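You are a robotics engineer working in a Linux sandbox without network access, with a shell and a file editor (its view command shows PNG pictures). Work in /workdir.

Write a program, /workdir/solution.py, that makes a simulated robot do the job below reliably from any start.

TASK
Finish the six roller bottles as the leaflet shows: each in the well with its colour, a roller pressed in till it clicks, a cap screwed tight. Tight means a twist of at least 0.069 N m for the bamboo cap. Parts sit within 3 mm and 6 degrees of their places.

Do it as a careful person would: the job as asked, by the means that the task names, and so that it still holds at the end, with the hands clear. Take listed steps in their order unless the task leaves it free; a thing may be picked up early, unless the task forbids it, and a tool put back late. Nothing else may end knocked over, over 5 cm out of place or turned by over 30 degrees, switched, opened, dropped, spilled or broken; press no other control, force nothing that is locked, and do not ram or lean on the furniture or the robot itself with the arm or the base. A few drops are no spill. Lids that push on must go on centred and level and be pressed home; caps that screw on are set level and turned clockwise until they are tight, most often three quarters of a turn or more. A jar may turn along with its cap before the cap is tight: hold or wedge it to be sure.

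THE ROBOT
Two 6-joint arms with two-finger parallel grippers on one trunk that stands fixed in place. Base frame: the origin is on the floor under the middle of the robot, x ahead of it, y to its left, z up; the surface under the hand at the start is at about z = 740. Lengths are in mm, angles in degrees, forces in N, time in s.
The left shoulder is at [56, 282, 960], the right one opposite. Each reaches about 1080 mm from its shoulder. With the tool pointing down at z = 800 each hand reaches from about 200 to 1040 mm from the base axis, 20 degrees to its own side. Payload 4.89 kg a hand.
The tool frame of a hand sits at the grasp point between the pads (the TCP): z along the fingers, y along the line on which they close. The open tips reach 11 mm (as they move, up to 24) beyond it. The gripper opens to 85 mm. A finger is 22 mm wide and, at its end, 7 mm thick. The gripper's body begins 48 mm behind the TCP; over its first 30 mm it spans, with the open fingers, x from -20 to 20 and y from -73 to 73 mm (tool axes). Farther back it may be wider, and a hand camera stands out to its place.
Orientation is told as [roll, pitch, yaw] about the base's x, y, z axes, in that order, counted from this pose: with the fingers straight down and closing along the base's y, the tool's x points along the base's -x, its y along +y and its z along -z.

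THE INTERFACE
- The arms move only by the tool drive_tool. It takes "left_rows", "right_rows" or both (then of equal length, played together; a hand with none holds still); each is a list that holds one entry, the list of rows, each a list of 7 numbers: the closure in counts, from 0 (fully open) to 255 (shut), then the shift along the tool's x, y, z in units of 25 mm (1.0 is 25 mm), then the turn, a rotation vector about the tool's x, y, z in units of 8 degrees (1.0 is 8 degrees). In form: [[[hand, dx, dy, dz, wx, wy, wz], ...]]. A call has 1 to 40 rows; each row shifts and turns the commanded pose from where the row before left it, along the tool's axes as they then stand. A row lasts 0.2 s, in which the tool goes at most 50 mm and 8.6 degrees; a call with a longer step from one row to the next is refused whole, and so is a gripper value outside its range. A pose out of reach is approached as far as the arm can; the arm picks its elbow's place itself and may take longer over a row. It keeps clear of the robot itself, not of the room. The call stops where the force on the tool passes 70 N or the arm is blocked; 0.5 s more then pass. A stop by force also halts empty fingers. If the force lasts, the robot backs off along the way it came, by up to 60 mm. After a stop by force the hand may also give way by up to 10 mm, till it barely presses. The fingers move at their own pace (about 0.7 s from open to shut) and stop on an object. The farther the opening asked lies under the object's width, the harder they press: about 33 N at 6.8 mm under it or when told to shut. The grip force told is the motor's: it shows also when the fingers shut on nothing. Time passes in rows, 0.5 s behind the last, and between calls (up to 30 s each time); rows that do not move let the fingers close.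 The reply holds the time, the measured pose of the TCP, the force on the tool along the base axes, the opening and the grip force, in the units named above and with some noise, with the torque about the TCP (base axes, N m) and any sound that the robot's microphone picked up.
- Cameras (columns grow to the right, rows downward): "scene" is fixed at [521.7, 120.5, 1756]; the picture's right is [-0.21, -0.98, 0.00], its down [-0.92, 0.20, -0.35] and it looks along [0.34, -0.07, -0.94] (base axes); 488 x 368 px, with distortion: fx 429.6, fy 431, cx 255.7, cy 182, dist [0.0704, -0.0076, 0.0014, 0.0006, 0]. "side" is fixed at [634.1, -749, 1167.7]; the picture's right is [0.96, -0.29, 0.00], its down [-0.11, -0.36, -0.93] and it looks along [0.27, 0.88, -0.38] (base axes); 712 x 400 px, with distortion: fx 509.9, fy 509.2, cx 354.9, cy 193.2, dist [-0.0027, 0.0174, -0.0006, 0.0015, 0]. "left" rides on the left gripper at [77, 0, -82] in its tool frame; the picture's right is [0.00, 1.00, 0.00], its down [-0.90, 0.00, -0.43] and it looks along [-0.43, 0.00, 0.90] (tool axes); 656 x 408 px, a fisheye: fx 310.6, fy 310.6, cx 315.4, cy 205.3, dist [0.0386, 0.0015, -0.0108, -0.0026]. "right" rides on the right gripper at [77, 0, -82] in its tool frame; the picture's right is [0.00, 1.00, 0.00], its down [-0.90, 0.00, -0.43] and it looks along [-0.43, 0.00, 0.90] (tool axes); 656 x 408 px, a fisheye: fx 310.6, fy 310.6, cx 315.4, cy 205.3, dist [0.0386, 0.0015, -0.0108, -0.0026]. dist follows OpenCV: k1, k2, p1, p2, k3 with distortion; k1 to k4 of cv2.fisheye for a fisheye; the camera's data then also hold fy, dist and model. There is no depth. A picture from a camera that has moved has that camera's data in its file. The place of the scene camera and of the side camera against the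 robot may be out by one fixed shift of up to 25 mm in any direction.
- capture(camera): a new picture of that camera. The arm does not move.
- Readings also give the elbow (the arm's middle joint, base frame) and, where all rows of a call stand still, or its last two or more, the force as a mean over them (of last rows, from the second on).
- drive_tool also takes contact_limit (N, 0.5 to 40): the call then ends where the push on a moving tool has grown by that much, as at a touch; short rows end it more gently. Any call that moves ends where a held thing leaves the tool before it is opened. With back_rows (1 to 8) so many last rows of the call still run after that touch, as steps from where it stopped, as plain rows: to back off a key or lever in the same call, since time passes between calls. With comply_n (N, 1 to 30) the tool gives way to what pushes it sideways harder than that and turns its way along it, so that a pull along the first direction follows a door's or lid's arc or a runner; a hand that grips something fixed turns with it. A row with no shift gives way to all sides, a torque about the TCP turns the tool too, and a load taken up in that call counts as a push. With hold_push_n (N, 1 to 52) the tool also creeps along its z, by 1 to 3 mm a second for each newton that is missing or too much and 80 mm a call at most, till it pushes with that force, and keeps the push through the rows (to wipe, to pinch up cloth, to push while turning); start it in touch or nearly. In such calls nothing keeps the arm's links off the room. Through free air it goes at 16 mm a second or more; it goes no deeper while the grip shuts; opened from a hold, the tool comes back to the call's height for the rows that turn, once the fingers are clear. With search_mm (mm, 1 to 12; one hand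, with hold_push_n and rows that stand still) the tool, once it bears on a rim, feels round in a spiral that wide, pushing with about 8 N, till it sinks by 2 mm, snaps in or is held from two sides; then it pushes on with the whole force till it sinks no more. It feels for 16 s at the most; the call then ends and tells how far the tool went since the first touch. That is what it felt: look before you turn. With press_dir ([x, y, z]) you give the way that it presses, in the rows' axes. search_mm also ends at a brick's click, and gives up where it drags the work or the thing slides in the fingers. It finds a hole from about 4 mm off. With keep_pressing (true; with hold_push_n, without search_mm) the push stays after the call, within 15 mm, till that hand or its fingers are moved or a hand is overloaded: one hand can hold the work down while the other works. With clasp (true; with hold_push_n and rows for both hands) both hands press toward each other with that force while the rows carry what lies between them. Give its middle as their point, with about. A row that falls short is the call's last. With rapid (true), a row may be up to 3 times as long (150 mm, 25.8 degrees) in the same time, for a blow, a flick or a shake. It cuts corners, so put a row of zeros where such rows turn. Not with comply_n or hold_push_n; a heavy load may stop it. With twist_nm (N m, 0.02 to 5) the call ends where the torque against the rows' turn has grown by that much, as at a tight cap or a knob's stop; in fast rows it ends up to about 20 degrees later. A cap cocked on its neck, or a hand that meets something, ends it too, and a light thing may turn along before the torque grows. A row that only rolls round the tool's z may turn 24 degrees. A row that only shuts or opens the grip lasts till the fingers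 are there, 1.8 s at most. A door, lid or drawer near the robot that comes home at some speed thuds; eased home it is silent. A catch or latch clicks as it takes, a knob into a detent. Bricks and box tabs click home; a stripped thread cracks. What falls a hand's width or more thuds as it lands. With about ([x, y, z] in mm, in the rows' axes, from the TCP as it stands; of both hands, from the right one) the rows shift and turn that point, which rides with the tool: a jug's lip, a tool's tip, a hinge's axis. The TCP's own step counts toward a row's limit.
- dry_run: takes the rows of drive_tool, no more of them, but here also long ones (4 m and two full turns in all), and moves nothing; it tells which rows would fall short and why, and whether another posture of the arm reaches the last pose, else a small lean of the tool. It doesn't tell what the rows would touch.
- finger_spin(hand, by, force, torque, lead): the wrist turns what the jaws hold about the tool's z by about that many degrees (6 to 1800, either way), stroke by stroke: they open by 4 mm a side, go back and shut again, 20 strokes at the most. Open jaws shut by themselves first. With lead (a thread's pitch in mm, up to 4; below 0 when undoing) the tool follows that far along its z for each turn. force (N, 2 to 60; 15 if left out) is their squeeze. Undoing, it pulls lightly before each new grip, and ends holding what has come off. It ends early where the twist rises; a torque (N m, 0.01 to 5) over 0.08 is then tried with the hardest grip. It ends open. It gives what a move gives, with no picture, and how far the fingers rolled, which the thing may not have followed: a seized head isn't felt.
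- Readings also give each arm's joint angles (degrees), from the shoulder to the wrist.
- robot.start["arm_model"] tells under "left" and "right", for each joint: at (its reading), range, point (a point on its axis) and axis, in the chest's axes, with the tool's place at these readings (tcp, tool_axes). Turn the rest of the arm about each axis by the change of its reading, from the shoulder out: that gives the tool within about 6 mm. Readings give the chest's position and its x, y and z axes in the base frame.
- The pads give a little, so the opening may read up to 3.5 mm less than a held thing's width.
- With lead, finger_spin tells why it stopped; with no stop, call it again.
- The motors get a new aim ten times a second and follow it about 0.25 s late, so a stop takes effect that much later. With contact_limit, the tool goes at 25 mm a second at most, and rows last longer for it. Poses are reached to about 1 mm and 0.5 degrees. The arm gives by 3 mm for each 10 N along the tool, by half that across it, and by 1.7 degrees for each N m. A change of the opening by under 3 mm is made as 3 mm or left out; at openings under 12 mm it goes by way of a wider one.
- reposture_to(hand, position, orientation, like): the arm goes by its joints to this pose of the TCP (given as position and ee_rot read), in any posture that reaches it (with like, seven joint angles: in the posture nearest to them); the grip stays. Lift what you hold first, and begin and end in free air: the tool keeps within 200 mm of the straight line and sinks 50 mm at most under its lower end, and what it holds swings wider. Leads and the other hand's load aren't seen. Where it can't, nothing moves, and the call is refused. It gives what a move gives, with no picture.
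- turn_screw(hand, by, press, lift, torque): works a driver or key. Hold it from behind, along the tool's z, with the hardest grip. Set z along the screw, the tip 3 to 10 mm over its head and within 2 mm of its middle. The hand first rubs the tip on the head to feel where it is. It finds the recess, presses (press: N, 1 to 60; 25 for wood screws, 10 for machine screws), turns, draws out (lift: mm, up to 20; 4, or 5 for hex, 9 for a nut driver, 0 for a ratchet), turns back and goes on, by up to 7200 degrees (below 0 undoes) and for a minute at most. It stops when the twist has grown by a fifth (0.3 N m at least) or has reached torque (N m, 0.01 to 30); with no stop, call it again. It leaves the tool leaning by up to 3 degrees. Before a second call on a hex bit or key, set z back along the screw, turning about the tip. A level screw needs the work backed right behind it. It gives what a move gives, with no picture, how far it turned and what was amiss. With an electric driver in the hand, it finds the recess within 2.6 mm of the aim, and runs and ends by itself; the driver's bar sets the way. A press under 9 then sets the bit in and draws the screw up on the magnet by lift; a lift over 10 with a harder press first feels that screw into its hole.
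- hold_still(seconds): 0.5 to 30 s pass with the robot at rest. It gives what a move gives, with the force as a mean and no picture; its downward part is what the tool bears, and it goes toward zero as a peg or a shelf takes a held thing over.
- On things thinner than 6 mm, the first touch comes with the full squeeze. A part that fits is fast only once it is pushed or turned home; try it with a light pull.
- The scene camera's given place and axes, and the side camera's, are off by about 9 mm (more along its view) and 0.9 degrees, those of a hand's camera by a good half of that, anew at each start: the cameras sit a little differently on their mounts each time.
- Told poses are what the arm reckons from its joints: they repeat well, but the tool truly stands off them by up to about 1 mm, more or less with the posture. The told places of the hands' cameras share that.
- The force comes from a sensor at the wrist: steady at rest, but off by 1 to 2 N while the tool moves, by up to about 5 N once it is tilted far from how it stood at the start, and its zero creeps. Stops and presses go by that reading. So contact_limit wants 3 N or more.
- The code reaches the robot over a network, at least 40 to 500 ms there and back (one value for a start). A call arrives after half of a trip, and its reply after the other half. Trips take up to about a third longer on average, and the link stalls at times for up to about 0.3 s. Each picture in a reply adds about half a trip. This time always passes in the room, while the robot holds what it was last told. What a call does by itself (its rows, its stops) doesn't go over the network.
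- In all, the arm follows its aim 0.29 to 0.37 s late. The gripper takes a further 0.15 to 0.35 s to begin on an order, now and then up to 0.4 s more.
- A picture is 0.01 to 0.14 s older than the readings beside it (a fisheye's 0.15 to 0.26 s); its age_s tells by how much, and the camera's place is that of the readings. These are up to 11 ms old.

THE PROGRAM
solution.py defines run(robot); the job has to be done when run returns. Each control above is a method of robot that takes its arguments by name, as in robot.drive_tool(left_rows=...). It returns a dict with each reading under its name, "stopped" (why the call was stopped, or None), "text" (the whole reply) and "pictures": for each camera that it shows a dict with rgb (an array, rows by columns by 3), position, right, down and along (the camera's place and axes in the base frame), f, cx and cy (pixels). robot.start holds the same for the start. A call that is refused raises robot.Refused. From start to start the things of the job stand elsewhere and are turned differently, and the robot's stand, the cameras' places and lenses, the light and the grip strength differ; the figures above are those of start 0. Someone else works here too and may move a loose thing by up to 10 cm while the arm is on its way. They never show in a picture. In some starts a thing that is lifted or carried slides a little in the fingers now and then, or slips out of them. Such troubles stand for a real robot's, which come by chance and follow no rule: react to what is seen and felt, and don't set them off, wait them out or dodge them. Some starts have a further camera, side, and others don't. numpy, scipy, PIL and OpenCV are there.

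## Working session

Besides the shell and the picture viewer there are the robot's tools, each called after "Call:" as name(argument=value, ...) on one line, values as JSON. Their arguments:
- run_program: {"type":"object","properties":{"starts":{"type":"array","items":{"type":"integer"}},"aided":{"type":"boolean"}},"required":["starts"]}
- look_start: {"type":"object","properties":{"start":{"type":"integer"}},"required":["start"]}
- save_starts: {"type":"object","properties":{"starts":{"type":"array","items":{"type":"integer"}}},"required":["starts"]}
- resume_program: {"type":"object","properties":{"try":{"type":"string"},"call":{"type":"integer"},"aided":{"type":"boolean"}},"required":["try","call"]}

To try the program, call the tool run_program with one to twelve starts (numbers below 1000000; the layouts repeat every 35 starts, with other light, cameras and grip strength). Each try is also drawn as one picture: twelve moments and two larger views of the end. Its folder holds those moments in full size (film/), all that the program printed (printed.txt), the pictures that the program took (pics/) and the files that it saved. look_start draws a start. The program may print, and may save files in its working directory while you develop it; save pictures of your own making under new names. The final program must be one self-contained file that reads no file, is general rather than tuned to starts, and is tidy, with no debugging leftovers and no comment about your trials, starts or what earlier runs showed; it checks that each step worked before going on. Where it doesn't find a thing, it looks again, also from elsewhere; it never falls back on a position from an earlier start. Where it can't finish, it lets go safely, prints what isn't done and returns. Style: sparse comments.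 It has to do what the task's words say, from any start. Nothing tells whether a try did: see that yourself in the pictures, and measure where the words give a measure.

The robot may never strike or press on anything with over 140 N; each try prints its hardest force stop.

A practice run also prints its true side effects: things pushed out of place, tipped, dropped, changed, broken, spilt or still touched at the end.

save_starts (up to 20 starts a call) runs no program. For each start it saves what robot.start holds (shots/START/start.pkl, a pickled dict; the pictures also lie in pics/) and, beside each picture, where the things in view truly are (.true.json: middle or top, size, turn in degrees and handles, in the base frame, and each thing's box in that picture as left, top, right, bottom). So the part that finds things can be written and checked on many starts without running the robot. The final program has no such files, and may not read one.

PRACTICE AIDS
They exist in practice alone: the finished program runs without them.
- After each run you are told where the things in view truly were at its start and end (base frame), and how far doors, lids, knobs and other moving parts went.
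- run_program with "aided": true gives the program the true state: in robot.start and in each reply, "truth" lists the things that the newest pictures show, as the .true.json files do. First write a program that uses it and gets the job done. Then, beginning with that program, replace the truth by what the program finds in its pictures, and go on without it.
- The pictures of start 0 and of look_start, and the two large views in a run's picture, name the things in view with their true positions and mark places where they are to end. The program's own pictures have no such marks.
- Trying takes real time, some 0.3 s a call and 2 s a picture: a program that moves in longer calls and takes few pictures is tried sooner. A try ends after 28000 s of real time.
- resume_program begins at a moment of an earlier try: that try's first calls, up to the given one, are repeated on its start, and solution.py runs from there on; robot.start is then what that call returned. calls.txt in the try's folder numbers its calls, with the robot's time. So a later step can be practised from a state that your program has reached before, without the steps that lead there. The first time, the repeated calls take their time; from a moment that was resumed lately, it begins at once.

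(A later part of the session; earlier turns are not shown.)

```bash
cd /workdir && cat runs/012_start27/log.txt | head -30; tail -1 runs/012_start*/log.txt; head -150 runs/012_start0/log.txt | cut -c1-170
```

```text
   0 overview
   7 calibrate left
   9    =track_block v3 None
  11    =track_block v4 F(730.9,153.3,152.1)
  13    =track_block v5 None
  13   !! locate_block the block was not found
  13 recover
  15 calibrate left
  17    =track_block v6 None
  19    =track_block v7 F(728.1,155.3,152.2)
  21    =track_block v8 None
  21   !! locate_block the block was not found
  21 recover
  23 calibrate left
  25    =track_block v9 None
  27    =track_block v10 F(728.6,156.2,152.1)
  29    =track_block v11 None
  29   !! locate_block the block was not found
  29 recover
  31 calibrate left
  33    =track_block v12 None
  35    =track_block v13 F(729.1,155.1,152.2)
  37    =track_block v14 None
  37   !! locate_block the block was not found
  37 recover
  40 real 79 cpu 15
   0 overview
   7 calibrate left
   9    =track_block v3 F(856.2,128.0,340.3)
   9   =locate_block F(856.2,128.0,340.3)
  17  =calibrate F(855.6,125.6,341.1) [-0.4,-0.9,6.3,0.1,0.1,-0.4] [pu,bl,gr,ye,or,pi]
  17 survey left
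  31  =survey [F(875.3,394.7,0.9),F(1025.7,81.1,0.5),F(872.9,-173.7,-4.6)] 
          <purple bottle [885.0,331.4,780.0] ax[-0.0, 0.0, 1.0] s0.39 l0.26>
          <blue bottle [983.7,300.8,780.0] ax[0.0, 0.0, 1.0] s0.35 l0.12>
          <green bottle [987.5,491.6,777.3] ax[0.03, 0.08, 1.0] s0.26 l0.07>
          <yellow bottle [872.6,257.9,768.6] ax[0.05, 0.02, 1.0] s0.33 l0.14>
          <orange bottle [968.7,408.8,780.0] ax[0.0, 0.0, 1.0] s0.30 l0.15>
          <pink bottle [924.0,283.0,780.0] ax[0.0, -0.0, 1.0] s0.36 l0.20>
          <roller [809.0,-36.2,747.0] ax[0.97, -0.21, -0.07] s0.32 l0.01>
  31 calibrate right
  34    =track_block v15 None
  36    =track_block v16 F(846.5,123.2,341.0)
  38    =track_block v17 F(847.2,123.3,340.9)
  38   =locate_block F(847.2,123.3,340.9)
  46  =calibrate F(854.2,125.7,341.1) [0.5,-7.2,4.3,0.0,-0.2,0.0] [pu,bl,gr,ye,or,pi]
  46 survey right
  60  =survey [F(875.3,394.7,0.9),F(1024.5,80.9,0.3),F(870.3,-169.8,-3.8)] 
          <purple bottle [885.0,331.4,780.0] ax[-0.0, 0.0, 1.0] s0.39 l0.26>
          <blue bottle [983.7,300.8,780.0] ax[0.0, 0.0, 1.0] s0.35 l0.12>
          <green bottle [987.5,491.6,777.3] ax[0.03, 0.08, 1.0] s0.26 l0.07>
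          <yellow bottle [872.6,257.9,768.6] ax[0.05, 0.02, 1.0] s0.33 l0.14>
          <orange bottle [968.7,408.8,780.0] ax[0.0, 0.0, 1.0] s0.30 l0.15>
          <pink bottle [924.0,283.0,780.0] ax[0.0, -0.0, 1.0] s0.36 l0.20>
          <roller [809.0,-36.2,747.0] ax[0.97, -0.21, -0.07] s0.32 l0.01>
          <cap [980.0,-242.3,758.5] ax[0.91, 0.41, 0.0] s0.42 l0.02>
          <cap [807.3,-149.0,758.5] ax[-0.01, 1.0, 0.0] s0.45 l0.03>
          <cap [810.2,-109.7,760.3] ax[-0.02, -1.0, -0.01] s0.48 l0.05>
          <cap [935.5,-328.3,750.5] ax[0.99, -0.11, -0.0] s0.40 l0.06>
          <cap [863.1,-155.0,758.5] ax[-0.13, 0.99, 0.0] s0.44 l0.04>
          <cap [888.1,-286.2,758.5] ax[0.12, -0.99, -0.0] s0.42 l0.02>
          <roller [871.2,-229.3,755.0] ax[-0.92, 0.39, -0.07] s0.53 l0.11>
          <roller [1068.9,-186.0,747.0] ax[-0.28, 0.96, -0.07] s0.43 l0.06>
          <roller [808.6,-256.9,755.0] ax[0.96, -0.27, -0.07] s0.54 l0.13>
  60 bring_block
  62    =track_block v29 F(854.3,126.0,341.1)
  62   =locate_block F(854.3,126.0,341.1)
  66    =lower [854.3,126.0,763.5] 0.22
  67   =take_block left [[854.3,126.0,763.5],R[0,0,-19]] [[620.0,60.0,763.5],R[0,0,-90]]
  71   =lower [620.0,60.0,762.5] 1.41
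  73 calibrate left
  75    =track_block v30 F(619.4,57.9,-89.8)
  75   =locate_block F(619.4,57.9,-89.8)
  83  =calibrate F(619.1,58.4,-89.8) [0.2,-1.3,6.7,-0.0,0.2,-0.3] [pu,bl,gr,ye,or,pi]
  83 seat_bottle 0
  83  mount 0 purple bottle
  83   fetch purple bottle
  83    inspect <purple bottle [885.0,331.4,780.0] ax[-0.0, 0.0, 1.0] s0.39 l0.26>
  87     =inspect <purple bottle [885.7,331.8,780.0] ax[0.0, -0.0, 1.0] s0.43 l0.21> v36 TRUE purple roller bottle err[0.7,0.8,0.0] tilt0
  87    pick <purple bottle [885.7,331.8,780.0] ax[0.0, -0.0, 1.0] s0.43 l0.21> G(m9.4 left [886.2,331.7,801.9] R[0,0,-12] o32 b10.4 d1)
  90      =lower [886.2,331.7,801.9] -0.64
  92     =pick <purple bottle [0.9,-0.0,21.3] ax[-0.0, 0.0, -1.0] s1.00 l1.00> 19.60
  94    =check_held v37 <purple bottle [-0.9,0.0,26.3] ax[-0.01, -0.0, -1.0] s1.00 l1.00> TRUE purple roller bottle err[2.5,-0.2,-4.2] tilt1
  94    =track_block v37 F(618.6,58.9,-89.9)
  97    =lower [625.3,159.3,801.2] 15.26
  99    =push 8 [625.6,159.5,799.8]
 103 seat_bottle 1
 103  mount 1 blue bottle
 103   fetch blue bottle
 103    inspect <blue bottle [1004.8,321.6,770.1] ax[0.59, 0.58, -0.56] s0.40 l0.16>
 111     =inspect <blue bottle [983.8,300.3,780.0] ax[-0.0, -0.0, 1.0] s0.34 l0.16> v42 TRUE blue roller bottle err[0.8,-0.7,0.0] tilt0
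 111    pick <blue bottle [983.8,300.3,780.0] ax[-0.0, -0.0, 1.0] s0.34 l0.16> G(m9.3 left [980.3,301.3,797.9] R[0,-7,-16] o32 b9.1 d1)
 114      =lower [980.3,301.3,797.9] -0.03
 116     =pick <blue bottle [-1.4,0.0,18.2] ax[-0.13, 0.0, -0.99] s1.00 l1.00> 20.00
 118    =check_held v43 <blue bottle [-1.1,0.0,19.0] ax[-0.07, -0.0, -1.0] s1.00 l1.00> TRUE blue roller bottle err[0.7,-0.2,-1.1] tilt1
 118    =track_block v43 F(618.0,59.5,-89.0)
 121    =lower [624.6,121.9,793.9] 2.70
 125 seat_bottle 2
 125  mount 2 green bottle
 125   fetch green bottle
 125    inspect <green bottle [987.5,491.6,777.3] ax[0.03, 0.08, 1.0] s0.26 l0.07>
 129     =inspect <green bottle [986.5,491.8,775.7] ax[0.07, 0.06, 1.0] s0.30 l0.07> v46 TRUE green roller bottle err[-0.5,-1.2,-4.3] tilt0
 129    pick <green bottle [986.5,491.8,775.7] ax[0.07, 0.06, 1.0] s0.30 l0.07> G(m9.2 left [986.0,491.4,797.3] R[0,9,-143] o32 b10.8 d1)
 132      =lower [986.0,491.4,797.3] 0.12
 134     =pick <green bottle [-2.3,-0.0,21.6] ax[0.24, -0.0, -0.97] s1.00 l1.00> 19.60
 136    =check_held v47 <green bottle [-1.5,0.0,19.7] ax[0.17, -0.0, -0.99] s1.00 l1.00> TRUE green roller bottle err[0.4,-0.8,-1.9] tilt5
 136    =track_block v47 F(617.8,60.3,-89.1)
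 138    =lower [626.4,78.8,794.6] 0.96
 142 seat_bottle 3
 142  mount 3 yellow bottle
 142   fetch yellow bottle
 142    inspect <yellow bottle [872.6,257.9,768.6] ax[0.05, 0.02, 1.0] s0.33 l0.14>
 146     =inspect <yellow bottle [872.8,258.5,768.3] ax[0.04, -0.01, 1.0] s0.41 l0.11> v50 TRUE yellow roller bottle err[-0.2,0.5,-3.7] tilt0
 146    pick <yellow bottle [872.8,258.5,768.3] ax[0.04, -0.01, 1.0] s0.41 l0.11> G(m9.4 left [872.9,258.4,789.8] R[0,0,-17] o32 b10.8 d1)
 149      =lower [872.9,258.4,789.8] -0.33
 151     =pick <yellow bottle [-0.1,0.0,21.2] ax[-0.04, 0.0, -1.0] s1.00 l1.00> 19.60
 153    =check_held v51 <yellow bottle [-3.9,0.0,21.8] ax[-0.01, -0.0, -1.0] s1.00 l1.00> TRUE yellow roller bottle err[2.0,-3.1,-3.6] tilt2
 153    =track_block v51 F(617.6,60.7,-89.1)
 156    =lower [623.4,44.2,796.7] 17.10
 158    =push 8 [623.5,42.1,795.8]
 162 seat_bottle 4
 162  mount 4 orange bottle
 162   fetch orange bottle
 162    inspect <orange bottle [968.6,409.2,779.2] ax[0.0, -0.03, 1.0] s0.42 l0.11>
 166     =inspect <orange bottle [968.1,409.2,777.0] ax[0.05, -0.03, 1.0] s0.39 l0.17> v54 TRUE orange roller bottle err[-0.9,0.2,-3.0] tilt0
 166    pick <orange bottle [968.1,409.2,777.0] ax[0.05, -0.03, 1.0] s0.39 l0.17> G(m9.3 left [966.7,410.2,795.4] R[0,-2,-34] o32 b9.7 d1)
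 169      =lower [966.7,410.2,795.4] 0.15
 171     =pick <orange bottle [-0.6,0.0,18.5] ax[-0.1, -0.0, -1.0] s1.00 l1.00> 19.60
 174    =check_held v55 <orange bottle [-2.3,0.0,17.6] ax[-0.02, -0.0, -1.0] s1.00 l1.00> TRUE orange roller bottle err[0.3,-0.7,-2.2] tilt3
 174    =track_block v55 F(616.7,61.0,-89.5)
 177    =lower [624.5,3.6,792.5] 1.40
 181 seat_bottle 5
 181  mount 5 pink bottle
 181   fetch pink bottle
 181    inspect <pink bottle [924.0,283.0,780.0] ax[0.0, -0.0, 1.0] s0.36 l0.20>
 185     =inspect <pink bottle [924.0,282.6,778.3] ax[0.01, 0.03, 1.0] s0.45 l0.14> v58 TRUE pink roller bottle err[-0.0,-0.4,-1.7] tilt0
 185    pick <pink bottle [924.0,282.6,778.3] ax[0.01, 0.03, 1.0] s0.45 l0.14> G(m9.4 left [924.9,285.2,800.0] R[0,1,70] o32 b9.1 d1)
 188      =lower [924.9,285.2,800.0] 0.03
 190     =pick <pink bottle [1.1,0.0,21.7] ax[-0.01, -0.0, -1.0] s1.00 l1.00> 19.60
 193    =check_held v59 <pink bottle [0.0,0.0,21.8] ax[0.05, -0.0, -1.0] s1.00 l1.00> TRUE pink roller bottle err[1.3,-0.4,-2.1] tilt2
 193    =track_block v59 F(616.5,61.4,-89.3)
 196    =lower [626.3,-39.4,796.7] 1.56
 200 calibrate right
 203    =track_block v61 F(614.8,62.9,-89.7)
 203   =locate_block F(614.8,62.9,-89.7)
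 211  =calibrate F(615.1,62.4,-89.3) [-2.1,-8.1,5.2,0.4,0.2,-0.3] [pu,bl,gr,ye,or,pi]
 211 press_roller 0
 211  mount 0 roller
 211   fetch roller
 211    inspect <roller [808.6,-256.9,755.0] ax[0.96, -0.27, -0.07] s0.54 l0.13>
 215     =inspect <roller [807.9,-257.0,755.0] ax[0.96, -0.26, -0.07] s0.60 l0.19> v67 
 215    pick <roller [807.9,-257.0,755.0] ax[0.96, -0.26, -0.07] s0.60 l0.19> G(m5.5 right [807.0,-257.0,776.1] R[0,27,-3] o31 b4.2 d0)
 218      =lower [807.0,-257.0,776.1] 0.29
 220     =pick <roller [-10.6,0.0,18.7] ax[-0.92, -0.0, -0.38] s1.00 l1.00> 14.00
 224      =lower [607.3,-270.0,767.5] 1.05
 226     =set_down <roller [609.8,-270.2,747.3] ax[1.0, -0.0, -0.0] s0.20 l1.00>
 226    inspect <roller [609.8,-270.2,747.3] ax[1.0, -0.0, -0.0] s0.20 l1.00>
 230     =inspect <roller [612.4,-270.8,747.0] ax[0.98, -0.17, -0.07] s0.40 l0.13> v69 
 230    pick <roller [612.4,-270.8,747.0] ax[0.98, -0.17, -0.07] s0.40 l0.13> G(m7.8 right [626.6,-273.3,765.5] R[0,50,-10] o26 b3.8 d1)
 233      =lower [626.6,-273.3,765.5] -0.25
 235     =pick <roller [-4.7,-0.0,22.8] ax[-0.7, -0.0, -0.71] s1.00 l1.00> 13.20
 237    =check_held v70 <roller [-5.9,0.0,21.6] ax[-0.68, -0.0, -0.74] s1.00 l1.00> 
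 237    =track_block v70 F(616.4,61.2,-89.2)
 240    =lower [609.5,174.7,824.5] 4.43
 246   =lower [622.9,161.3,843.5] 5.97
 247   HEARD snap
 248   =push 28 [623.2,161.2,847.8]
 250 press_roller 1
 250  mount 1 roller
 250   fetch roller
 250    inspect <roller [693.4,-221.6,747.0] ax[-0.82, -0.57, -0.07] s0.41 l0.08>
 255     =inspect <roller [694.6,-221.3,747.0] ax[-0.82, -0.57, -0.07] s0.38 l0.13> v72 TRUE steel roller err[0.6,0.7,-0.0] tilt94
 255    pick <roller [694.6,-221.3,747.0] ax[-0.82, -0.57, -0.07] s0.38 l0.13> G(m7.4 right [682.9,-229.5,765.6] R[0,49,-145] o27 b3.8 d1)
 258      =lower [682.9,-229.5,765.6] -0.70
 260     =pick <roller [-4.5,0.0,22.3] ax[-0.7, -0.0, -0.71] s1.00 l1.00> 13.60
 262    =check_held v73 <roller [-3.6,0.0,22.7] ax[-0.69, -0.0, -0.72] s1.00 l1.00> TRUE steel roller err[-1.5,-0.2,-0.2] tilt0tail: option used in invalid context -- 1
```

```bash
cd /workdir && for s in 0 6 12; do tail -n1 runs/012_start$s/log.txt; done; sed -n 151,260p runs/012_start0/log.txt | cut -c1-170
```

```text
2057 real 4510 cpu 185
1433 real 2160 cpu 272
 912 real 1661 cpu 294
 262    =track_block v73 F(616.7,63.4,-88.9)
 265    =lower [612.4,109.0,826.4] 2.42
 271   =lower [623.6,123.5,843.5] 5.87
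 272   HEARD snap
 273   =push 28 [624.7,124.5,848.0]
 275 press_roller 2
 275  mount 2 roller
 275   fetch roller
 275    inspect <roller [663.0,-104.3,747.0] ax[0.32, -0.94, -0.07] s0.43 l0.10>
 279     =inspect <roller [663.3,-104.1,747.0] ax[0.35, -0.94, -0.07] s0.40 l0.16> v75 TRUE steel roller err[-0.7,-0.1,-0.0] tilt94
 279    pick <roller [663.3,-104.1,747.0] ax[0.35, -0.94, -0.07] s0.40 l0.16> G(m7.7 right [668.1,-117.0,766.2] R[0,-46,110] o27 b3.8 d1)
 282      =lower [668.1,-117.0,766.2] 0.11
 284     =pick <roller [4.8,0.0,23.0] ax[0.74, 0.0, -0.68] s1.00 l1.00> 13.20
 286    =check_held v76 <roller [2.3,0.0,28.3] ax[0.6, -0.0, -0.8] s1.00 l1.00> TRUE steel roller err[-1.7,1.9,-5.3] tilt0
 286    =track_block v76 None
 288     =track_block v77 F(615.2,62.2,-89.3)
 288    =locate_block F(615.2,62.2,-89.3)
 292    =lower [632.4,65.9,833.8] 2.84
 297   =lower [623.0,82.3,843.5] 0.46
 297  !! press_roller the roller is not on its bottle
 297 recover
 307 press_roller 2
 307  mount 2 roller
 307   fetch roller
 307    inspect <roller [603.5,121.3,771.0] ax[0.5, -0.87, -0.07] s0.49 l0.07>
 312     =inspect <roller [604.3,121.3,771.0] ax[0.48, -0.88, -0.07] s0.55 l0.16> v83 TRUE steel roller err[0.3,0.3,-0.0] tilt94
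 312    pick <roller [604.3,121.3,771.0] ax[0.48, -0.88, -0.07] s0.55 l0.16> G(m4.1 left [595.0,120.9,790.7] R[0,-6,2] o38 b3.6 d0)
 315      =lower [595.0,120.9,790.7] -0.17
 317     =pick <roller [-7.2,-0.0,20.3] ax[-0.0, -1.0, 0.0] s1.00 l1.00> 21.60
 321      =lower [582.8,300.0,766.6] 0.72
 323     =set_down <roller [590.1,300.0,747.0] ax[0.0, -1.0, -0.0] s0.20 l1.00>
 323    inspect <roller [590.1,300.0,747.0] ax[0.0, -1.0, -0.0] s0.20 l1.00>
 327     =inspect <roller [590.1,299.6,747.0] ax[0.46, -0.88, -0.07] s0.39 l0.15> v85 TRUE steel roller err[0.1,0.6,-0.0] tilt94
 327    pick <roller [590.1,299.6,747.0] ax[0.46, -0.88, -0.07] s0.39 l0.15> G(m7.1 left [590.4,299.0,765.8] R[0,0,-62] o26 b5.9 d0)
 330      =lower [590.4,299.0,765.8] 0.53
 332     =pick <roller [0.6,0.0,19.3] ax[-1.0, 0.0, 0.07] s1.00 l1.00> 13.60
 335      =lower [609.2,300.0,765.6] 0.02
 337     =set_down <roller [610.2,299.8,746.3] ax[1.0, -0.0, -0.0] s0.20 l1.00>
 337    inspect <roller [610.2,299.8,746.3] ax[1.0, -0.0, -0.0] s0.20 l1.00>
 341     =inspect <roller [610.7,300.0,747.0] ax[1.0, -0.0, -0.07] s0.41 l0.14> v87 TRUE steel roller err[-0.3,-0.0,-0.0] tilt94
 341    pick <roller [610.7,300.0,747.0] ax[1.0, -0.0, -0.07] s0.41 l0.14> G(m7.8 left [625.4,299.9,764.8] R[0,53,0] o26 b3.9 d1)
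 344      =lower [625.4,299.9,764.8] 0.23
 346     =pick <roller [-5.7,-0.0,22.5] ax[-0.65, 0.0, -0.76] s1.00 l1.00> 13.60
 348    =check_held v88 <roller [-7.3,0.0,21.5] ax[-0.63, -0.0, -0.77] s1.00 l1.00> TRUE steel roller err[-0.4,-0.4,2.1] tilt0
 348    =track_block v88 F(616.2,62.6,-89.6)
 351    =lower [605.0,80.2,824.5] 4.54
 357   =lower [624.1,82.7,843.5] 6.67
 358   HEARD snap
 359   =push 28 [624.9,82.0,848.5]
 361 press_roller 3
 361  mount 3 roller
 361   fetch roller
 361    inspect <roller [770.5,-114.6,764.0] ax[0.22, -0.97, -0.07] s0.17 l0.00>
 370     =inspect <roller [805.4,-35.9,747.0] ax[-0.92, 0.38, -0.07] s0.49 l0.16> v92 TRUE steel roller err[-0.6,-0.9,-0.0] tilt94
 370    pick <roller [805.4,-35.9,747.0] ax[-0.92, 0.38, -0.07] s0.49 l0.16> G(m5.2 left [806.0,-29.4,766.4] R[0,0,-95] o37 b4.4 d0)
 374      =lower [806.0,-29.4,766.4] 0.72
 376     =pick <roller [-6.2,0.0,20.1] ax[0.0, -1.0, 0.0] s1.00 l1.00> 22.00
 380      =lower [603.8,300.0,766.4] 0.82
 382     =set_down <roller [610.3,300.3,747.1] ax[0.01, -1.0, 0.0] s0.20 l1.00>
 382    inspect <roller [610.3,300.3,747.1] ax[0.01, -1.0, 0.0] s0.20 l1.00>
 386     =inspect <roller [608.8,300.0,747.0] ax[-0.32, -0.94, -0.07] s0.44 l0.16> v94 TRUE steel roller err[-0.2,0.0,-0.0] tilt94
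 386    pick <roller [608.8,300.0,747.0] ax[-0.32, -0.94, -0.07] s0.44 l0.16> G(m7.6 left [604.2,286.6,765.7] R[0,49,-109] o27 b3.8 d1)
 389      =lower [604.2,286.6,765.7] -0.77
 391     =pick <roller [-4.0,0.0,22.7] ax[-0.71, -0.0, -0.71] s1.00 l1.00> 13.60
 393    =check_held v95 <roller [0.4,0.0,25.4] ax[-0.75, -0.0, -0.67] s1.00 l1.00> TRUE steel roller err[-1.4,0.2,-5.2] tilt0
 393    =track_block v95 F(616.2,62.7,-89.6)
 396    =lower [605.7,42.8,829.7] 3.50
 401   =lower [624.4,42.8,843.5] -0.03
 401  !! press_roller the roller is not on its bottle
 401 recover
 411 press_roller 3
 411  mount 3 roller
 411   fetch roller
 411    inspect <roller [563.0,34.6,747.0] ax[-0.99, -0.13, -0.07] s0.37 l0.11>
 415     =inspect <roller [563.0,34.5,747.0] ax[-0.99, -0.15, -0.07] s0.44 l0.14> v101 TRUE steel roller err[1.0,0.5,-0.0] tilt94
 415    pick <roller [563.0,34.5,747.0] ax[-0.99, -0.15, -0.07] s0.44 l0.14> G(m7.1 left [557.8,33.7,765.8] R[0,0,9] o27 b5.7 d0)
 418      =lower [557.8,33.7,765.8] 0.42
 420     =pick <roller [-5.5,-0.0,19.2] ax[1.0, 0.0, 0.07] s1.00 l1.00> 13.60
 423      =lower [585.9,310.0,765.8] 0.78
 425     =set_down <roller [590.3,310.4,747.0] ax[-1.0, -0.0, 0.0] s0.20 l1.00>
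 425    inspect <roller [590.3,310.4,747.0] ax[-1.0, -0.0, 0.0] s0.20 l1.00>
 429     =inspect <roller [589.5,310.1,747.0] ax[-1.0, -0.0, -0.07] s0.39 l0.15> v103 TRUE steel roller err[0.5,0.1,-0.0] tilt94
 429    pick <roller [589.5,310.1,747.0] ax[-1.0, -0.0, -0.07] s0.39 l0.15> G(m7.1 left [589.2,310.1,765.8] R[0,0,0] o27 b5.9 d0)
 432      =lower [589.2,310.1,765.8] -0.07
 434     =pick <roller [-0.4,0.0,18.7] ax[1.0, 0.0, 0.08] s1.00 l1.00> 13.60
 437      =lower [611.0,300.0,765.0] 1.23
 439     =set_down <roller [610.8,299.9,747.5] ax[-1.0, -0.0, -0.01] s0.20 l1.00>
 439    inspect <roller [610.8,299.9,747.5] ax[-1.0, -0.0, -0.01] s0.20 l1.00>
 443     =inspect <roller [609.5,299.8,747.0] ax[-1.0, 0.0, -0.07] s0.41 l0.15> v105 TRUE steel roller err[0.5,-0.2,-0.0] tilt94
 443    pick <roller [609.5,299.8,747.0] ax[-1.0, 0.0, -0.07] s0.41 l0.15> G(m7.1 left [608.4,299.8,765.8] R[0,0,0] o27 b5.9 d0)
 446      =lower [608.4,299.8,765.8] -0.08
 448     =pick <roller [-1.0,-0.0,18.7] ax[1.0, 0.0, 0.07] s1.00 l1.00> 13.60
 451      =lower [610.3,300.0,765.0] 0.99
 453     =set_down <roller [610.0,300.2,747.2] ax[-1.0, 0.0, -0.0] s0.20 l1.00>
 453    inspect <roller [610.0,300.2,747.2] ax[-1.0, 0.0, -0.0] s0.20 l1.00>
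 457     =inspect <roller [609.7,300.2,747.0] ax[-1.0, -0.0, -0.07] s0.40 l0.15> v107 TRUE steel roller err[0.7,0.2,-0.0] tilt94
 457    pick <roller [609.7,300.2,747.0] ax[-1.0, -0.0, -0.07] s0.40 l0.15> G(m7.8 left [596.0,299.3,766.1] R[0,-46,4] o28 b3.8 d1)
 460      =lower [596.0,299.3,766.1] 0.26
 462     =pick <roller [4.7,0.0,23.4] ax[0.74, 0.0, -0.68] s1.00 l1.00> 13.60
 464    =check_held v108 <roller [4.7,0.0,23.5] ax[0.74, -0.0, -0.68] s1.00 l1.00> TRUE steel roller err[0.1,-0.2,-0.3] tilt1
 464    =track_block v108 F(615.7,62.7,-89.8)
 467    =lower [644.2,42.7,825.0] 2.78
 473   =lower [623.8,42.7,843.5] 6.57
 474   HEARD snap
 475   =push 28 [624.3,41.7,848.5]
 477 press_roller 4
 477  mount 4 roller
 477   fetch roller
 477    inspect <roller [406.2,179.6,747.0] ax[-0.99, 0.11, -0.07] s0.22 l0.00>
 493     !! inspect the roller is not where it was seen
```

```bash
cd /workdir && sed -n 261,2000p runs/012_start0/log.txt | grep -E '!!|inspect|pick <|screw|press_roller|push|check_held' | cut -c1-150 | sed 's/  */ /g' | head -150
```

```text
 495 press_roller 4
 495 inspect <roller [219.5,353.2,747.0] ax[-1.0, 0.05, -0.07] s0.15 l0.00>
 505 !! inspect the left arm fell short
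 507 press_roller 4
 507 inspect <roller [161.2,205.7,747.0] ax[0.11, 0.99, -0.07] s0.15 l0.00>
 509 !! inspect the left arm fell short
 511 press_roller 4
 511 inspect <roller [161.2,205.7,747.0] ax[0.11, 0.99, -0.07] s0.15 l0.00>
 513 !! inspect the left arm fell short
 515 press_roller 4
 515 inspect <roller [161.2,205.7,747.0] ax[0.11, 0.99, -0.07] s0.15 l0.00>
 517 !! inspect the left arm fell short
 519 press_roller 4
 519 inspect <roller [161.2,205.7,747.0] ax[0.11, 0.99, -0.07] s0.15 l0.00>
 521 !! inspect the left arm fell short
 523 press_roller 4
 523 inspect <roller [161.2,205.7,747.0] ax[0.11, 0.99, -0.07] s0.15 l0.00>
 525 !! inspect the left arm fell short
 527 press_roller 4
 527 inspect <roller [161.2,205.7,747.0] ax[0.11, 0.99, -0.07] s0.15 l0.00>
 529 !! inspect the left arm fell short
 531 press_roller 5
 531 inspect <roller [161.2,205.7,747.0] ax[0.11, 0.99, -0.07] s0.15 l0.00>
 533 !! inspect the left arm fell short
 535 press_roller 5
 535 inspect <roller [161.2,205.7,747.0] ax[0.11, 0.99, -0.07] s0.15 l0.00>
 537 !! inspect the left arm fell short
 539 press_roller 5
 539 inspect <roller [161.2,205.7,747.0] ax[0.11, 0.99, -0.07] s0.15 l0.00>
 541 !! inspect the left arm fell short
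 543 press_roller 5
 543 inspect <roller [161.2,205.7,747.0] ax[0.11, 0.99, -0.07] s0.15 l0.00>
 545 !! inspect the left arm fell short
 547 press_roller 5
 547 inspect <roller [161.2,205.7,747.0] ax[0.11, 0.99, -0.07] s0.15 l0.00>
 549 !! inspect the left arm fell short
 551 press_roller 5
 551 inspect <roller [161.2,205.7,747.0] ax[0.11, 0.99, -0.07] s0.15 l0.00>
 553 !! inspect the left arm fell short
 555 press_roller 5
 555 inspect <roller [161.2,205.7,747.0] ax[0.11, 0.99, -0.07] s0.15 l0.00>
 559 !! inspect the roller is not where it was seen
 561 press_roller 5
 561 inspect <roller [177.5,422.0,747.0] ax[-0.99, 0.08, -0.07] s0.12 l0.01>
 577 !! inspect the roller is not where it was seen
 579 screw_cap 0
 579 inspect <cap [249.8,151.4,760.3] ax[-0.31, 0.9, 0.3] s0.20 l0.00>
 583 !! inspect the cap is not where it was seen
 585 screw_cap 0
 585 inspect <cap [343.6,453.3,755.0] ax[-0.0, 0.0, 1.0] s0.24 l0.06>
 597 !! inspect the cap is not where it was seen
 599 screw_cap 0
 599 inspect <cap [436.7,-13.0,755.0] ax[-0.0, 0.0, 1.0] s0.19 l0.05>
 604 !! inspect the cap is not where it was seen
 606 screw_cap 0
 606 inspect <cap [807.3,-149.0,758.5] ax[-0.01, 1.0, 0.0] s0.45 l0.03>
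 611 =inspect <cap [808.4,-148.7,758.5] ax[-0.03, 1.0, 0.0] s0.47 l0.07> v142 
 611 pick <cap [808.4,-148.7,758.5] ax[-0.03, 1.0, 0.0] s0.47 l0.07> G(m3.9 right [808.3,-144.6,782.6] R[0,0,92] o33 b0.2 d0)
 616 =pick <cap [3.4,0.0,22.2] ax[-1.0, -0.0, -0.0] s1.00 l1.00> 20.00
 617 !! set_down the cap is not in the fingers
 627 screw_cap 0
 627 inspect <cap [636.1,-248.4,752.6] ax[0.05, -0.04, 1.0] s0.40 l0.12>
 631 =inspect <cap [636.5,-250.9,755.2] ax[-0.09, 0.19, 0.98] s0.36 l0.11> v148 
 631 pick <cap [636.5,-250.9,755.2] ax[-0.09, 0.19, 0.98] s0.36 l0.11> G(m9.4 right [636.9,-251.8,769.9] R[0,0,-65] o33 b9.7 d1)
 635 !! pick the cap is not in the fingers
 645 screw_cap 0
 645 inspect <cap [670.8,-176.6,754.5] ax[-0.0, -0.07, 1.0] s0.43 l0.12>
 649 =inspect <cap [670.2,-177.9,754.8] ax[0.09, 0.07, 0.99] s0.41 l0.13> v154 
 649 pick <cap [670.2,-177.9,754.8] ax[0.09, 0.07, 0.99] s0.41 l0.13> G(m9.4 right [672.7,-176.1,769.3] R[0,1,36] o33 b9.5 d1)
 654 =pick <cap [3.1,0.0,15.0] ax[-0.1, 0.0, -0.99] s1.00 l1.00> 20.00
 656 =check_held v155 <cap [-0.5,0.0,17.6] ax[0.03, -0.0, -1.0] s1.00 l1.00> 
 661 =push 8 [623.2,164.4,833.9]
 668 =screw 0.01 [622.5,164.3,837.2] 156.01
 674 =screw 0.01 [622.6,164.0,833.7] 155.98
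 680 =screw 0.08 [622.5,164.1,835.5] -54.85
 681 =screw 0.05 [622.8,164.6,834.7] -31.59
 687 =screw 0.08 [623.5,163.6,840.8] -148.84
 688 =screw 0.09 [624.9,163.0,836.1] -125.52
 694 =screw 0.08 [623.4,163.8,841.9] -154.76
 695 =screw 0.06 [624.2,164.1,836.1] -131.09
 701 =screw 0.08 [623.8,164.2,840.8] -154.70
 702 =screw 0.06 [624.9,163.5,833.3] -131.62
 706 !! screw_cap the cap did not get tight
 708 screw_cap 0
 714 =screw 0.08 [620.9,163.4,845.1] -146.71
 715 =screw 0.02 [621.9,163.8,840.6] -123.46
 721 =screw 0.08 [621.4,163.3,842.8] -152.08
 722 =screw 0.07 [622.7,164.3,838.4] -128.65
 728 =screw 0.08 [620.8,163.0,841.1] -154.77
 729 =screw 0.06 [621.6,164.0,835.7] -130.96
 735 =screw 0.08 [621.0,163.2,841.0] -154.19
 736 =screw 0.05 [622.3,163.9,833.7] -130.25
 742 =screw 0.08 [621.0,163.2,841.0] -152.06
 743 =screw 0.05 [621.9,164.1,836.9] -128.81
 749 =screw 0.08 [621.2,163.2,840.6] -155.13
 750 =screw 0.02 [622.3,164.0,836.1] -131.04
 754 !! screw_cap the cap did not get tight
 756 screw_cap 0
 762 =screw 0.08 [621.9,163.5,847.9] -153.60
 763 =screw 0.02 [622.9,164.6,847.6] -129.76
 769 =screw 0.08 [620.4,164.1,840.2] -141.40
 770 =screw 0.03 [621.9,164.4,835.2] -117.83
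 776 =screw 0.08 [621.3,163.9,839.5] -140.89
 777 =screw 0.03 [622.0,164.5,835.2] -117.12
 783 =screw 0.08 [621.3,163.6,840.4] -143.74
 784 =screw 0.05 [622.5,164.5,837.2] -121.93
 790 =screw 0.08 [621.1,163.7,840.9] -150.50
 791 =screw 0.06 [621.9,164.5,835.2] -126.69
 797 =screw 0.08 [621.7,164.1,841.3] -152.84
 798 =screw 0.05 [622.5,164.5,836.0] -129.00
 802 !! screw_cap the cap did not get tight
 804 screw_cap 1
 804 inspect <cap [810.2,-109.7,760.3] ax[-0.02, -1.0, -0.01] s0.48 l0.05>
 808 =inspect <cap [810.4,-108.9,758.5] ax[-0.02, -1.0, -0.0] s0.47 l0.08> v159 TRUE bamboo cap err[-1.6,1.1,0.5] tilt90
 808 pick <cap [810.4,-108.9,758.5] ax[-0.02, -1.0, -0.0] s0.47 l0.08> G(m6.2 right [807.9,-108.8,778.1] R[0,-23,-1] o42 b4.7 d0)
 813 =pick <cap [5.8,-0.0,19.6] ax[-0.0, -1.0, 0.0] s1.00 l1.00> 30.00
 818 inspect <cap [610.3,-270.5,750.8] ax[-0.0, -1.0, 0.0] s0.20 l1.00>
 822 =inspect <cap [614.0,-270.0,750.3] ax[0.0, -1.0, 0.06] s0.38 l0.09> v161 TRUE bamboo cap err[-0.0,1.0,0.3] tilt90
 822 pick <cap [614.0,-270.0,750.3] ax[0.0, -1.0, 0.06] s0.38 l0.09> G(m8.5 right [614.0,-284.8,766.8] R[0,-41,90] o33 b6.6 d1)
 827 =pick <cap [-0.1,-0.0,22.1] ax[0.71, 0.0, -0.7] s1.00 l1.00> 20.40
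 829 =check_held v162 <cap [-0.6,0.0,22.6] ax[0.73, -0.0, -0.69] s1.00 l1.00> TRUE bamboo cap err[-1.0,-0.2,-0.3] tilt3
 841 =screw 0.00 [623.6,124.2,837.5] 155.87
 847 =screw 0.08 [622.7,124.1,838.4] -73.53
 848 =screw 0.04 [623.7,125.0,836.6] -49.62
 854 =screw 0.08 [623.3,123.2,829.4] 141.37
 855 =screw 0.06 [623.2,124.2,828.8] 165.04
 861 =screw 0.08 [622.8,123.9,840.4] -151.29
 862 =screw 0.08 [624.0,124.3,833.7] -127.50
 868 =screw 0.08 [623.0,124.1,839.2] -153.02
 869 =screw 0.05 [624.0,124.6,833.8] -130.05
 875 =screw 0.08 [623.2,124.2,840.8] -154.41
 876 =screw 0.03 [624.8,124.5,833.4] -130.56
 880 !! screw_cap the cap did not get tight
 882 screw_cap 1
 888 =screw 0.08 [623.6,124.1,847.9] -149.86
 889 =screw 0.04 [624.9,124.8,847.4] -126.23
 895 =screw 0.08 [623.5,124.2,841.0] -131.92
 896 =screw 0.07 [624.4,124.7,836.0] -108.34
 902 =screw 0.08 [622.9,124.1,838.4] -140.48
 903 =screw 0.06 [623.6,124.6,833.0] -117.63
 909 =screw 0.08 [623.2,124.6,838.8] -144.78
 910 =screw 0.02 [624.7,125.1,833.3] -121.23
 916 =screw 0.08 [622.7,124.1,840.3] -150.33
 917 =screw 0.03 [623.9,124.9,835.7] -126.79
 923 =screw 0.08 [622.3,124.1,841.3] -155.77
 924 =screw 0.06 [623.6,125.0,835.8] -132.01
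 928 !! screw_cap the cap did not get tight
 930 screw_cap 1
 936 =screw 0.08 [624.4,124.7,848.4] -152.31
 937 =screw 0.01 [625.2,125.7,847.8] -129.22
```

```bash
cd /workdir; sed -n '/^83[0-9] /,/^880 /p' runs/012_start0/drive.txt | cut -c1-260 | sed "s/('hold_push_n', /H/; s/('twist_nm', /T/; s/('contact_limit', /C/; s/('rapid', True)/R/"
```

```text
830 t1476.6 r n5 [R] [568.7,3.1,902.5] [11.2,9.9,-82.0] [-0.7,1.5,-0.9] [-0.18,-0.1,-0.06] 20.4  
832 t1479.2 r n6 [R] [624.8,107.0,883.5] [-0.4,46.7,-82.9] [1.0,0.7,-1.2] [0.09,0.1,0.15] 20.4  
833 t1480.6 r n3 [] [624.6,107.8,861.2] [-0.4,46.6,-82.9] [1.1,0.5,-0.1] [0.01,0.11,0.13] 20.4  
834 t1483.9 r n12 [C4)] [624.9,107.8,835.0] [-0.3,46.9,-82.8] [0.6,0.3,3.0] [0.2,0.17,0.16] 20.4  
835 t1485.7 r n1 [] [624.9,107.7,835.1] [-0.3,46.9,-82.8] [1.1,0.5,-1.1] [0.12,0.12,0.16] 30.4  
836 t1487.6 r n5 [] [624.1,108.0,874.4] [0.0,46.5,-82.6] [1.0,0.7,-1.5] [0.13,0.11,0.13] 30.4  
837 t1489.1 r n3 [] [625.3,107.5,876.1] [-0.3,47.0,-82.8] [0.7,0.8,-1.4] [0.1,0.08,0.09] 30.4  
838 t1493.8 r n19 [R] [622.8,123.2,881.5] [-0.1,0.0,-169.9] [-0.2,1.6,-0.7] [-0.23,-0.03,-0.01] 30.4  
839 t1497.4 r n14 [C4)] [622.5,123.5,848.6] [-0.1,0.0,-169.9] [0.1,1.3,-0.6] [-0.19,0.02,0.0] 30.4  
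840 t1498.8 r n1 [] [622.5,123.5,848.6] [-0.1,0.0,-169.9] [-0.1,1.2,-0.7] [-0.17,0.02,0.0] 20.4  
841 t1505.8 r n16 [H20), T0.08)] [623.6,124.2,837.5] [0.3,0.5,-121.7] [-1.1,0.2,17.8] [-0.15,-0.04,-0.01] 20.0  
842 t1506.9 r n1 [] [623.7,124.3,837.7] [0.2,0.3,-121.8] [0.9,1.6,8.3] [-0.04,-0.12,-0.01] 20.0  
843 t1508.5 r n1 [] [623.6,124.2,837.9] [0.2,0.3,-121.8] [-0.2,1.1,0.1] [-0.15,-0.01,-0.01] 27.2  
844 t1512.3 r n15 [R] [621.0,122.5,840.8] [0.2,-0.2,-169.8] [-0.2,1.9,-0.4] [-0.27,0.0,-0.02] 27.2  
845 t1513.8 r n3 [] [622.4,123.0,845.1] [0.2,-0.2,-169.9] [-0.1,1.8,-0.7] [-0.26,0.01,-0.03] 27.2  
846 t1515.2 r n1 [] [622.4,123.4,845.1] [-0.3,0.0,-169.9] [-0.9,1.5,-0.6] [-0.15,-0.12,-0.03] 20.4  
847 t1518.2 r n16 [H20), T0.08)] [622.7,124.1,838.4] [-0.5,-0.2,107.7] [0.0,1.3,1.4] [-0.14,0.01,-0.02] 20.0 stopped in row 8 (right hand): the torque grew by the amount asked; the commanded pose is now the measured one 
848 t1520.6 r n7 [H20)] [623.7,125.0,836.6] [-0.4,-0.4,83.8] [-2.4,0.9,18.9] [-0.22,0.06,0.01] 20.0  
849 t1521.6 r n1 [] [623.2,124.6,836.7] [-0.6,-0.6,83.8] [0.6,2.0,7.2] [-0.17,-0.06,-0.01] 20.0  
850 t1523.5 r n1 [] [623.2,124.6,837.0] [-0.6,-0.6,83.8] [-0.2,1.3,-0.8] [-0.2,-0.02,-0.01] 27.2  
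851 t1525.7 r n7 [R] [622.4,123.0,840.4] [0.2,-0.4,-169.9] [0.1,2.1,-0.9] [-0.31,0.03,-0.01] 27.2  
852 t1527.1 r n3 [] [621.2,122.9,843.6] [-0.1,0.2,-169.9] [0.2,2.1,-1.2] [-0.3,0.05,-0.02] 27.2  
853 t1528.6 r n1 [] [621.5,124.2,843.5] [-0.2,0.3,-169.9] [0.4,1.7,-0.3] [-0.21,0.05,-0.03] 20.4  
854 t1535.1 r n16 [H20), T0.08)] [623.3,123.2,829.4] [0.3,0.0,-107.2] [0.1,0.3,2.1] [-0.26,-0.07,-0.02] 20.0 stopped in row 16 (right hand): the torque grew by the amount asked; the commanded pose is now the measured one 
855 t1537.4 r n7 [H20)] [623.2,124.2,828.8] [0.0,0.3,-130.9] [-3.1,-0.8,21.0] [-0.24,0.15,0.03] 20.0  
856 t1538.4 r n1 [] [623.2,124.2,829.0] [0.1,0.3,-130.9] [-1.0,-0.1,6.3] [-0.24,-0.01,-0.01] 20.0  
857 t1540.2 r n1 [] [623.1,124.2,829.1] [0.1,0.3,-130.9] [-0.2,1.3,-0.6] [-0.2,-0.01,-0.01] 27.2  
858 t1544.3 r n16 [R] [622.8,123.3,839.6] [0.0,-0.1,-170.3] [-0.8,1.3,-0.5] [-0.18,-0.1,-0.02] 27.2  
859 t1545.7 r n3 [] [621.9,123.3,843.3] [0.0,-0.1,-169.8] [0.0,1.0,-0.8] [-0.14,0.02,-0.02] 27.2  
860 t1547.3 r n1 [] [621.9,123.3,843.3] [0.0,-0.1,-169.8] [0.1,1.1,-0.7] [-0.15,0.04,-0.03] 20.4  
861 t1549.0 r n16 [H20), T0.08)] [622.8,123.9,840.4] [0.1,0.1,-174.5] [-0.2,1.0,0.0] [-0.23,-0.01,0.0] 20.4 stopped in row 5 (right hand): the torque grew by the amount asked; the commanded pose is now the measured one 
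862 t1551.2 r n7 [H20)] [624.0,124.3,833.7] [-0.2,0.4,161.7] [-1.1,-0.2,18.7] [-0.39,-0.03,0.05] 20.0  
863 t1552.2 r n1 [] [624.1,124.5,834.0] [0.0,0.4,161.6] [1.1,0.0,5.1] [-0.29,-0.14,-0.01] 20.0  
864 t1554.1 r n1 [] [624.1,124.5,834.1] [0.0,0.4,161.6] [-0.1,1.0,-0.8] [-0.16,-0.01,-0.02] 27.2  
865 t1555.7 r n4 [R] [621.3,122.8,840.9] [-0.1,-0.1,-169.9] [-0.1,1.7,-1.1] [-0.24,0.01,-0.02] 27.2  
866 t1557.2 r n3 [] [622.4,123.3,842.4] [-0.1,-0.1,-170.0] [-0.6,1.5,-0.9] [-0.22,-0.05,-0.02] 27.2  
867 t1558.8 r n1 [] [622.4,123.4,842.5] [0.0,-0.1,-170.0] [-0.5,1.6,-0.7] [-0.26,-0.05,-0.02] 20.4  
868 t1560.4 r n16 [H20), T0.08)] [623.0,124.1,839.2] [0.0,0.1,-172.8] [0.5,1.6,0.1] [-0.27,0.03,-0.01] 20.4 stopped in row 5 (right hand): the torque grew by the amount asked; the commanded pose is now the measured one 
869 t1562.6 r n7 [H20)] [624.0,124.6,833.8] [-0.1,0.5,164.3] [-1.8,-2.0,16.1] [-0.32,0.06,0.03] 20.4  
870 t1563.7 r n1 [] [623.8,124.5,834.0] [-0.1,0.6,164.2] [0.4,-0.3,6.2] [-0.3,-0.04,0.0] 20.4  
871 t1565.5 r n1 [] [623.7,124.5,834.1] [-0.1,0.6,164.2] [0.3,1.3,-0.5] [-0.19,0.05,-0.01] 27.2  
872 t1567.1 r n4 [R] [621.6,123.1,840.7] [-0.3,-0.4,-170.0] [-0.7,1.3,-0.8] [-0.18,-0.09,-0.02] 27.2  
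873 t1568.6 r n3 [] [622.6,124.0,843.3] [-0.1,0.1,-170.0] [0.4,1.3,-1.1] [-0.19,0.07,-0.02] 27.2  
874 t1570.0 r n1 [] [622.6,124.0,843.4] [-0.1,0.1,-170.0] [0.3,1.2,-1.2] [-0.2,0.05,-0.02] 20.4  
875 t1571.6 r n16 [H20), T0.08)] [623.2,124.2,840.8] [-0.1,0.4,-171.4] [-0.1,1.6,-0.2] [-0.32,-0.01,-0.03] 20.4 stopped in row 5 (right hand): the torque grew by the amount asked; the commanded pose is now the measured one 
876 t1573.9 r n7 [H20)] [624.8,124.5,833.4] [-0.2,0.7,164.8] [-1.0,-1.0,12.8] [-0.46,-0.02,0.01] 20.4  
877 t1575.0 r n1 [] [624.5,124.5,833.5] [-0.1,0.9,164.7] [-0.7,0.2,7.3] [-0.36,-0.1,-0.01] 20.4  
878 t1577.3 r n1 [] [624.5,124.5,833.7] [-0.1,1.0,164.8] [-0.7,1.6,-0.5] [-0.24,-0.09,0.0] 27.6  
879 t1578.9 r n4 [R] [621.2,123.5,840.1] [-0.3,-0.3,-169.9] [-0.6,1.5,-0.6] [-0.22,-0.08,-0.01] 27.6  
880 t1580.3 r n3 [] [622.5,123.2,843.4] [-0.3,-0.3,-169.9] [-0.1,1.6,-0.1] [-0.23,-0.01,-0.02] 27.6  
```

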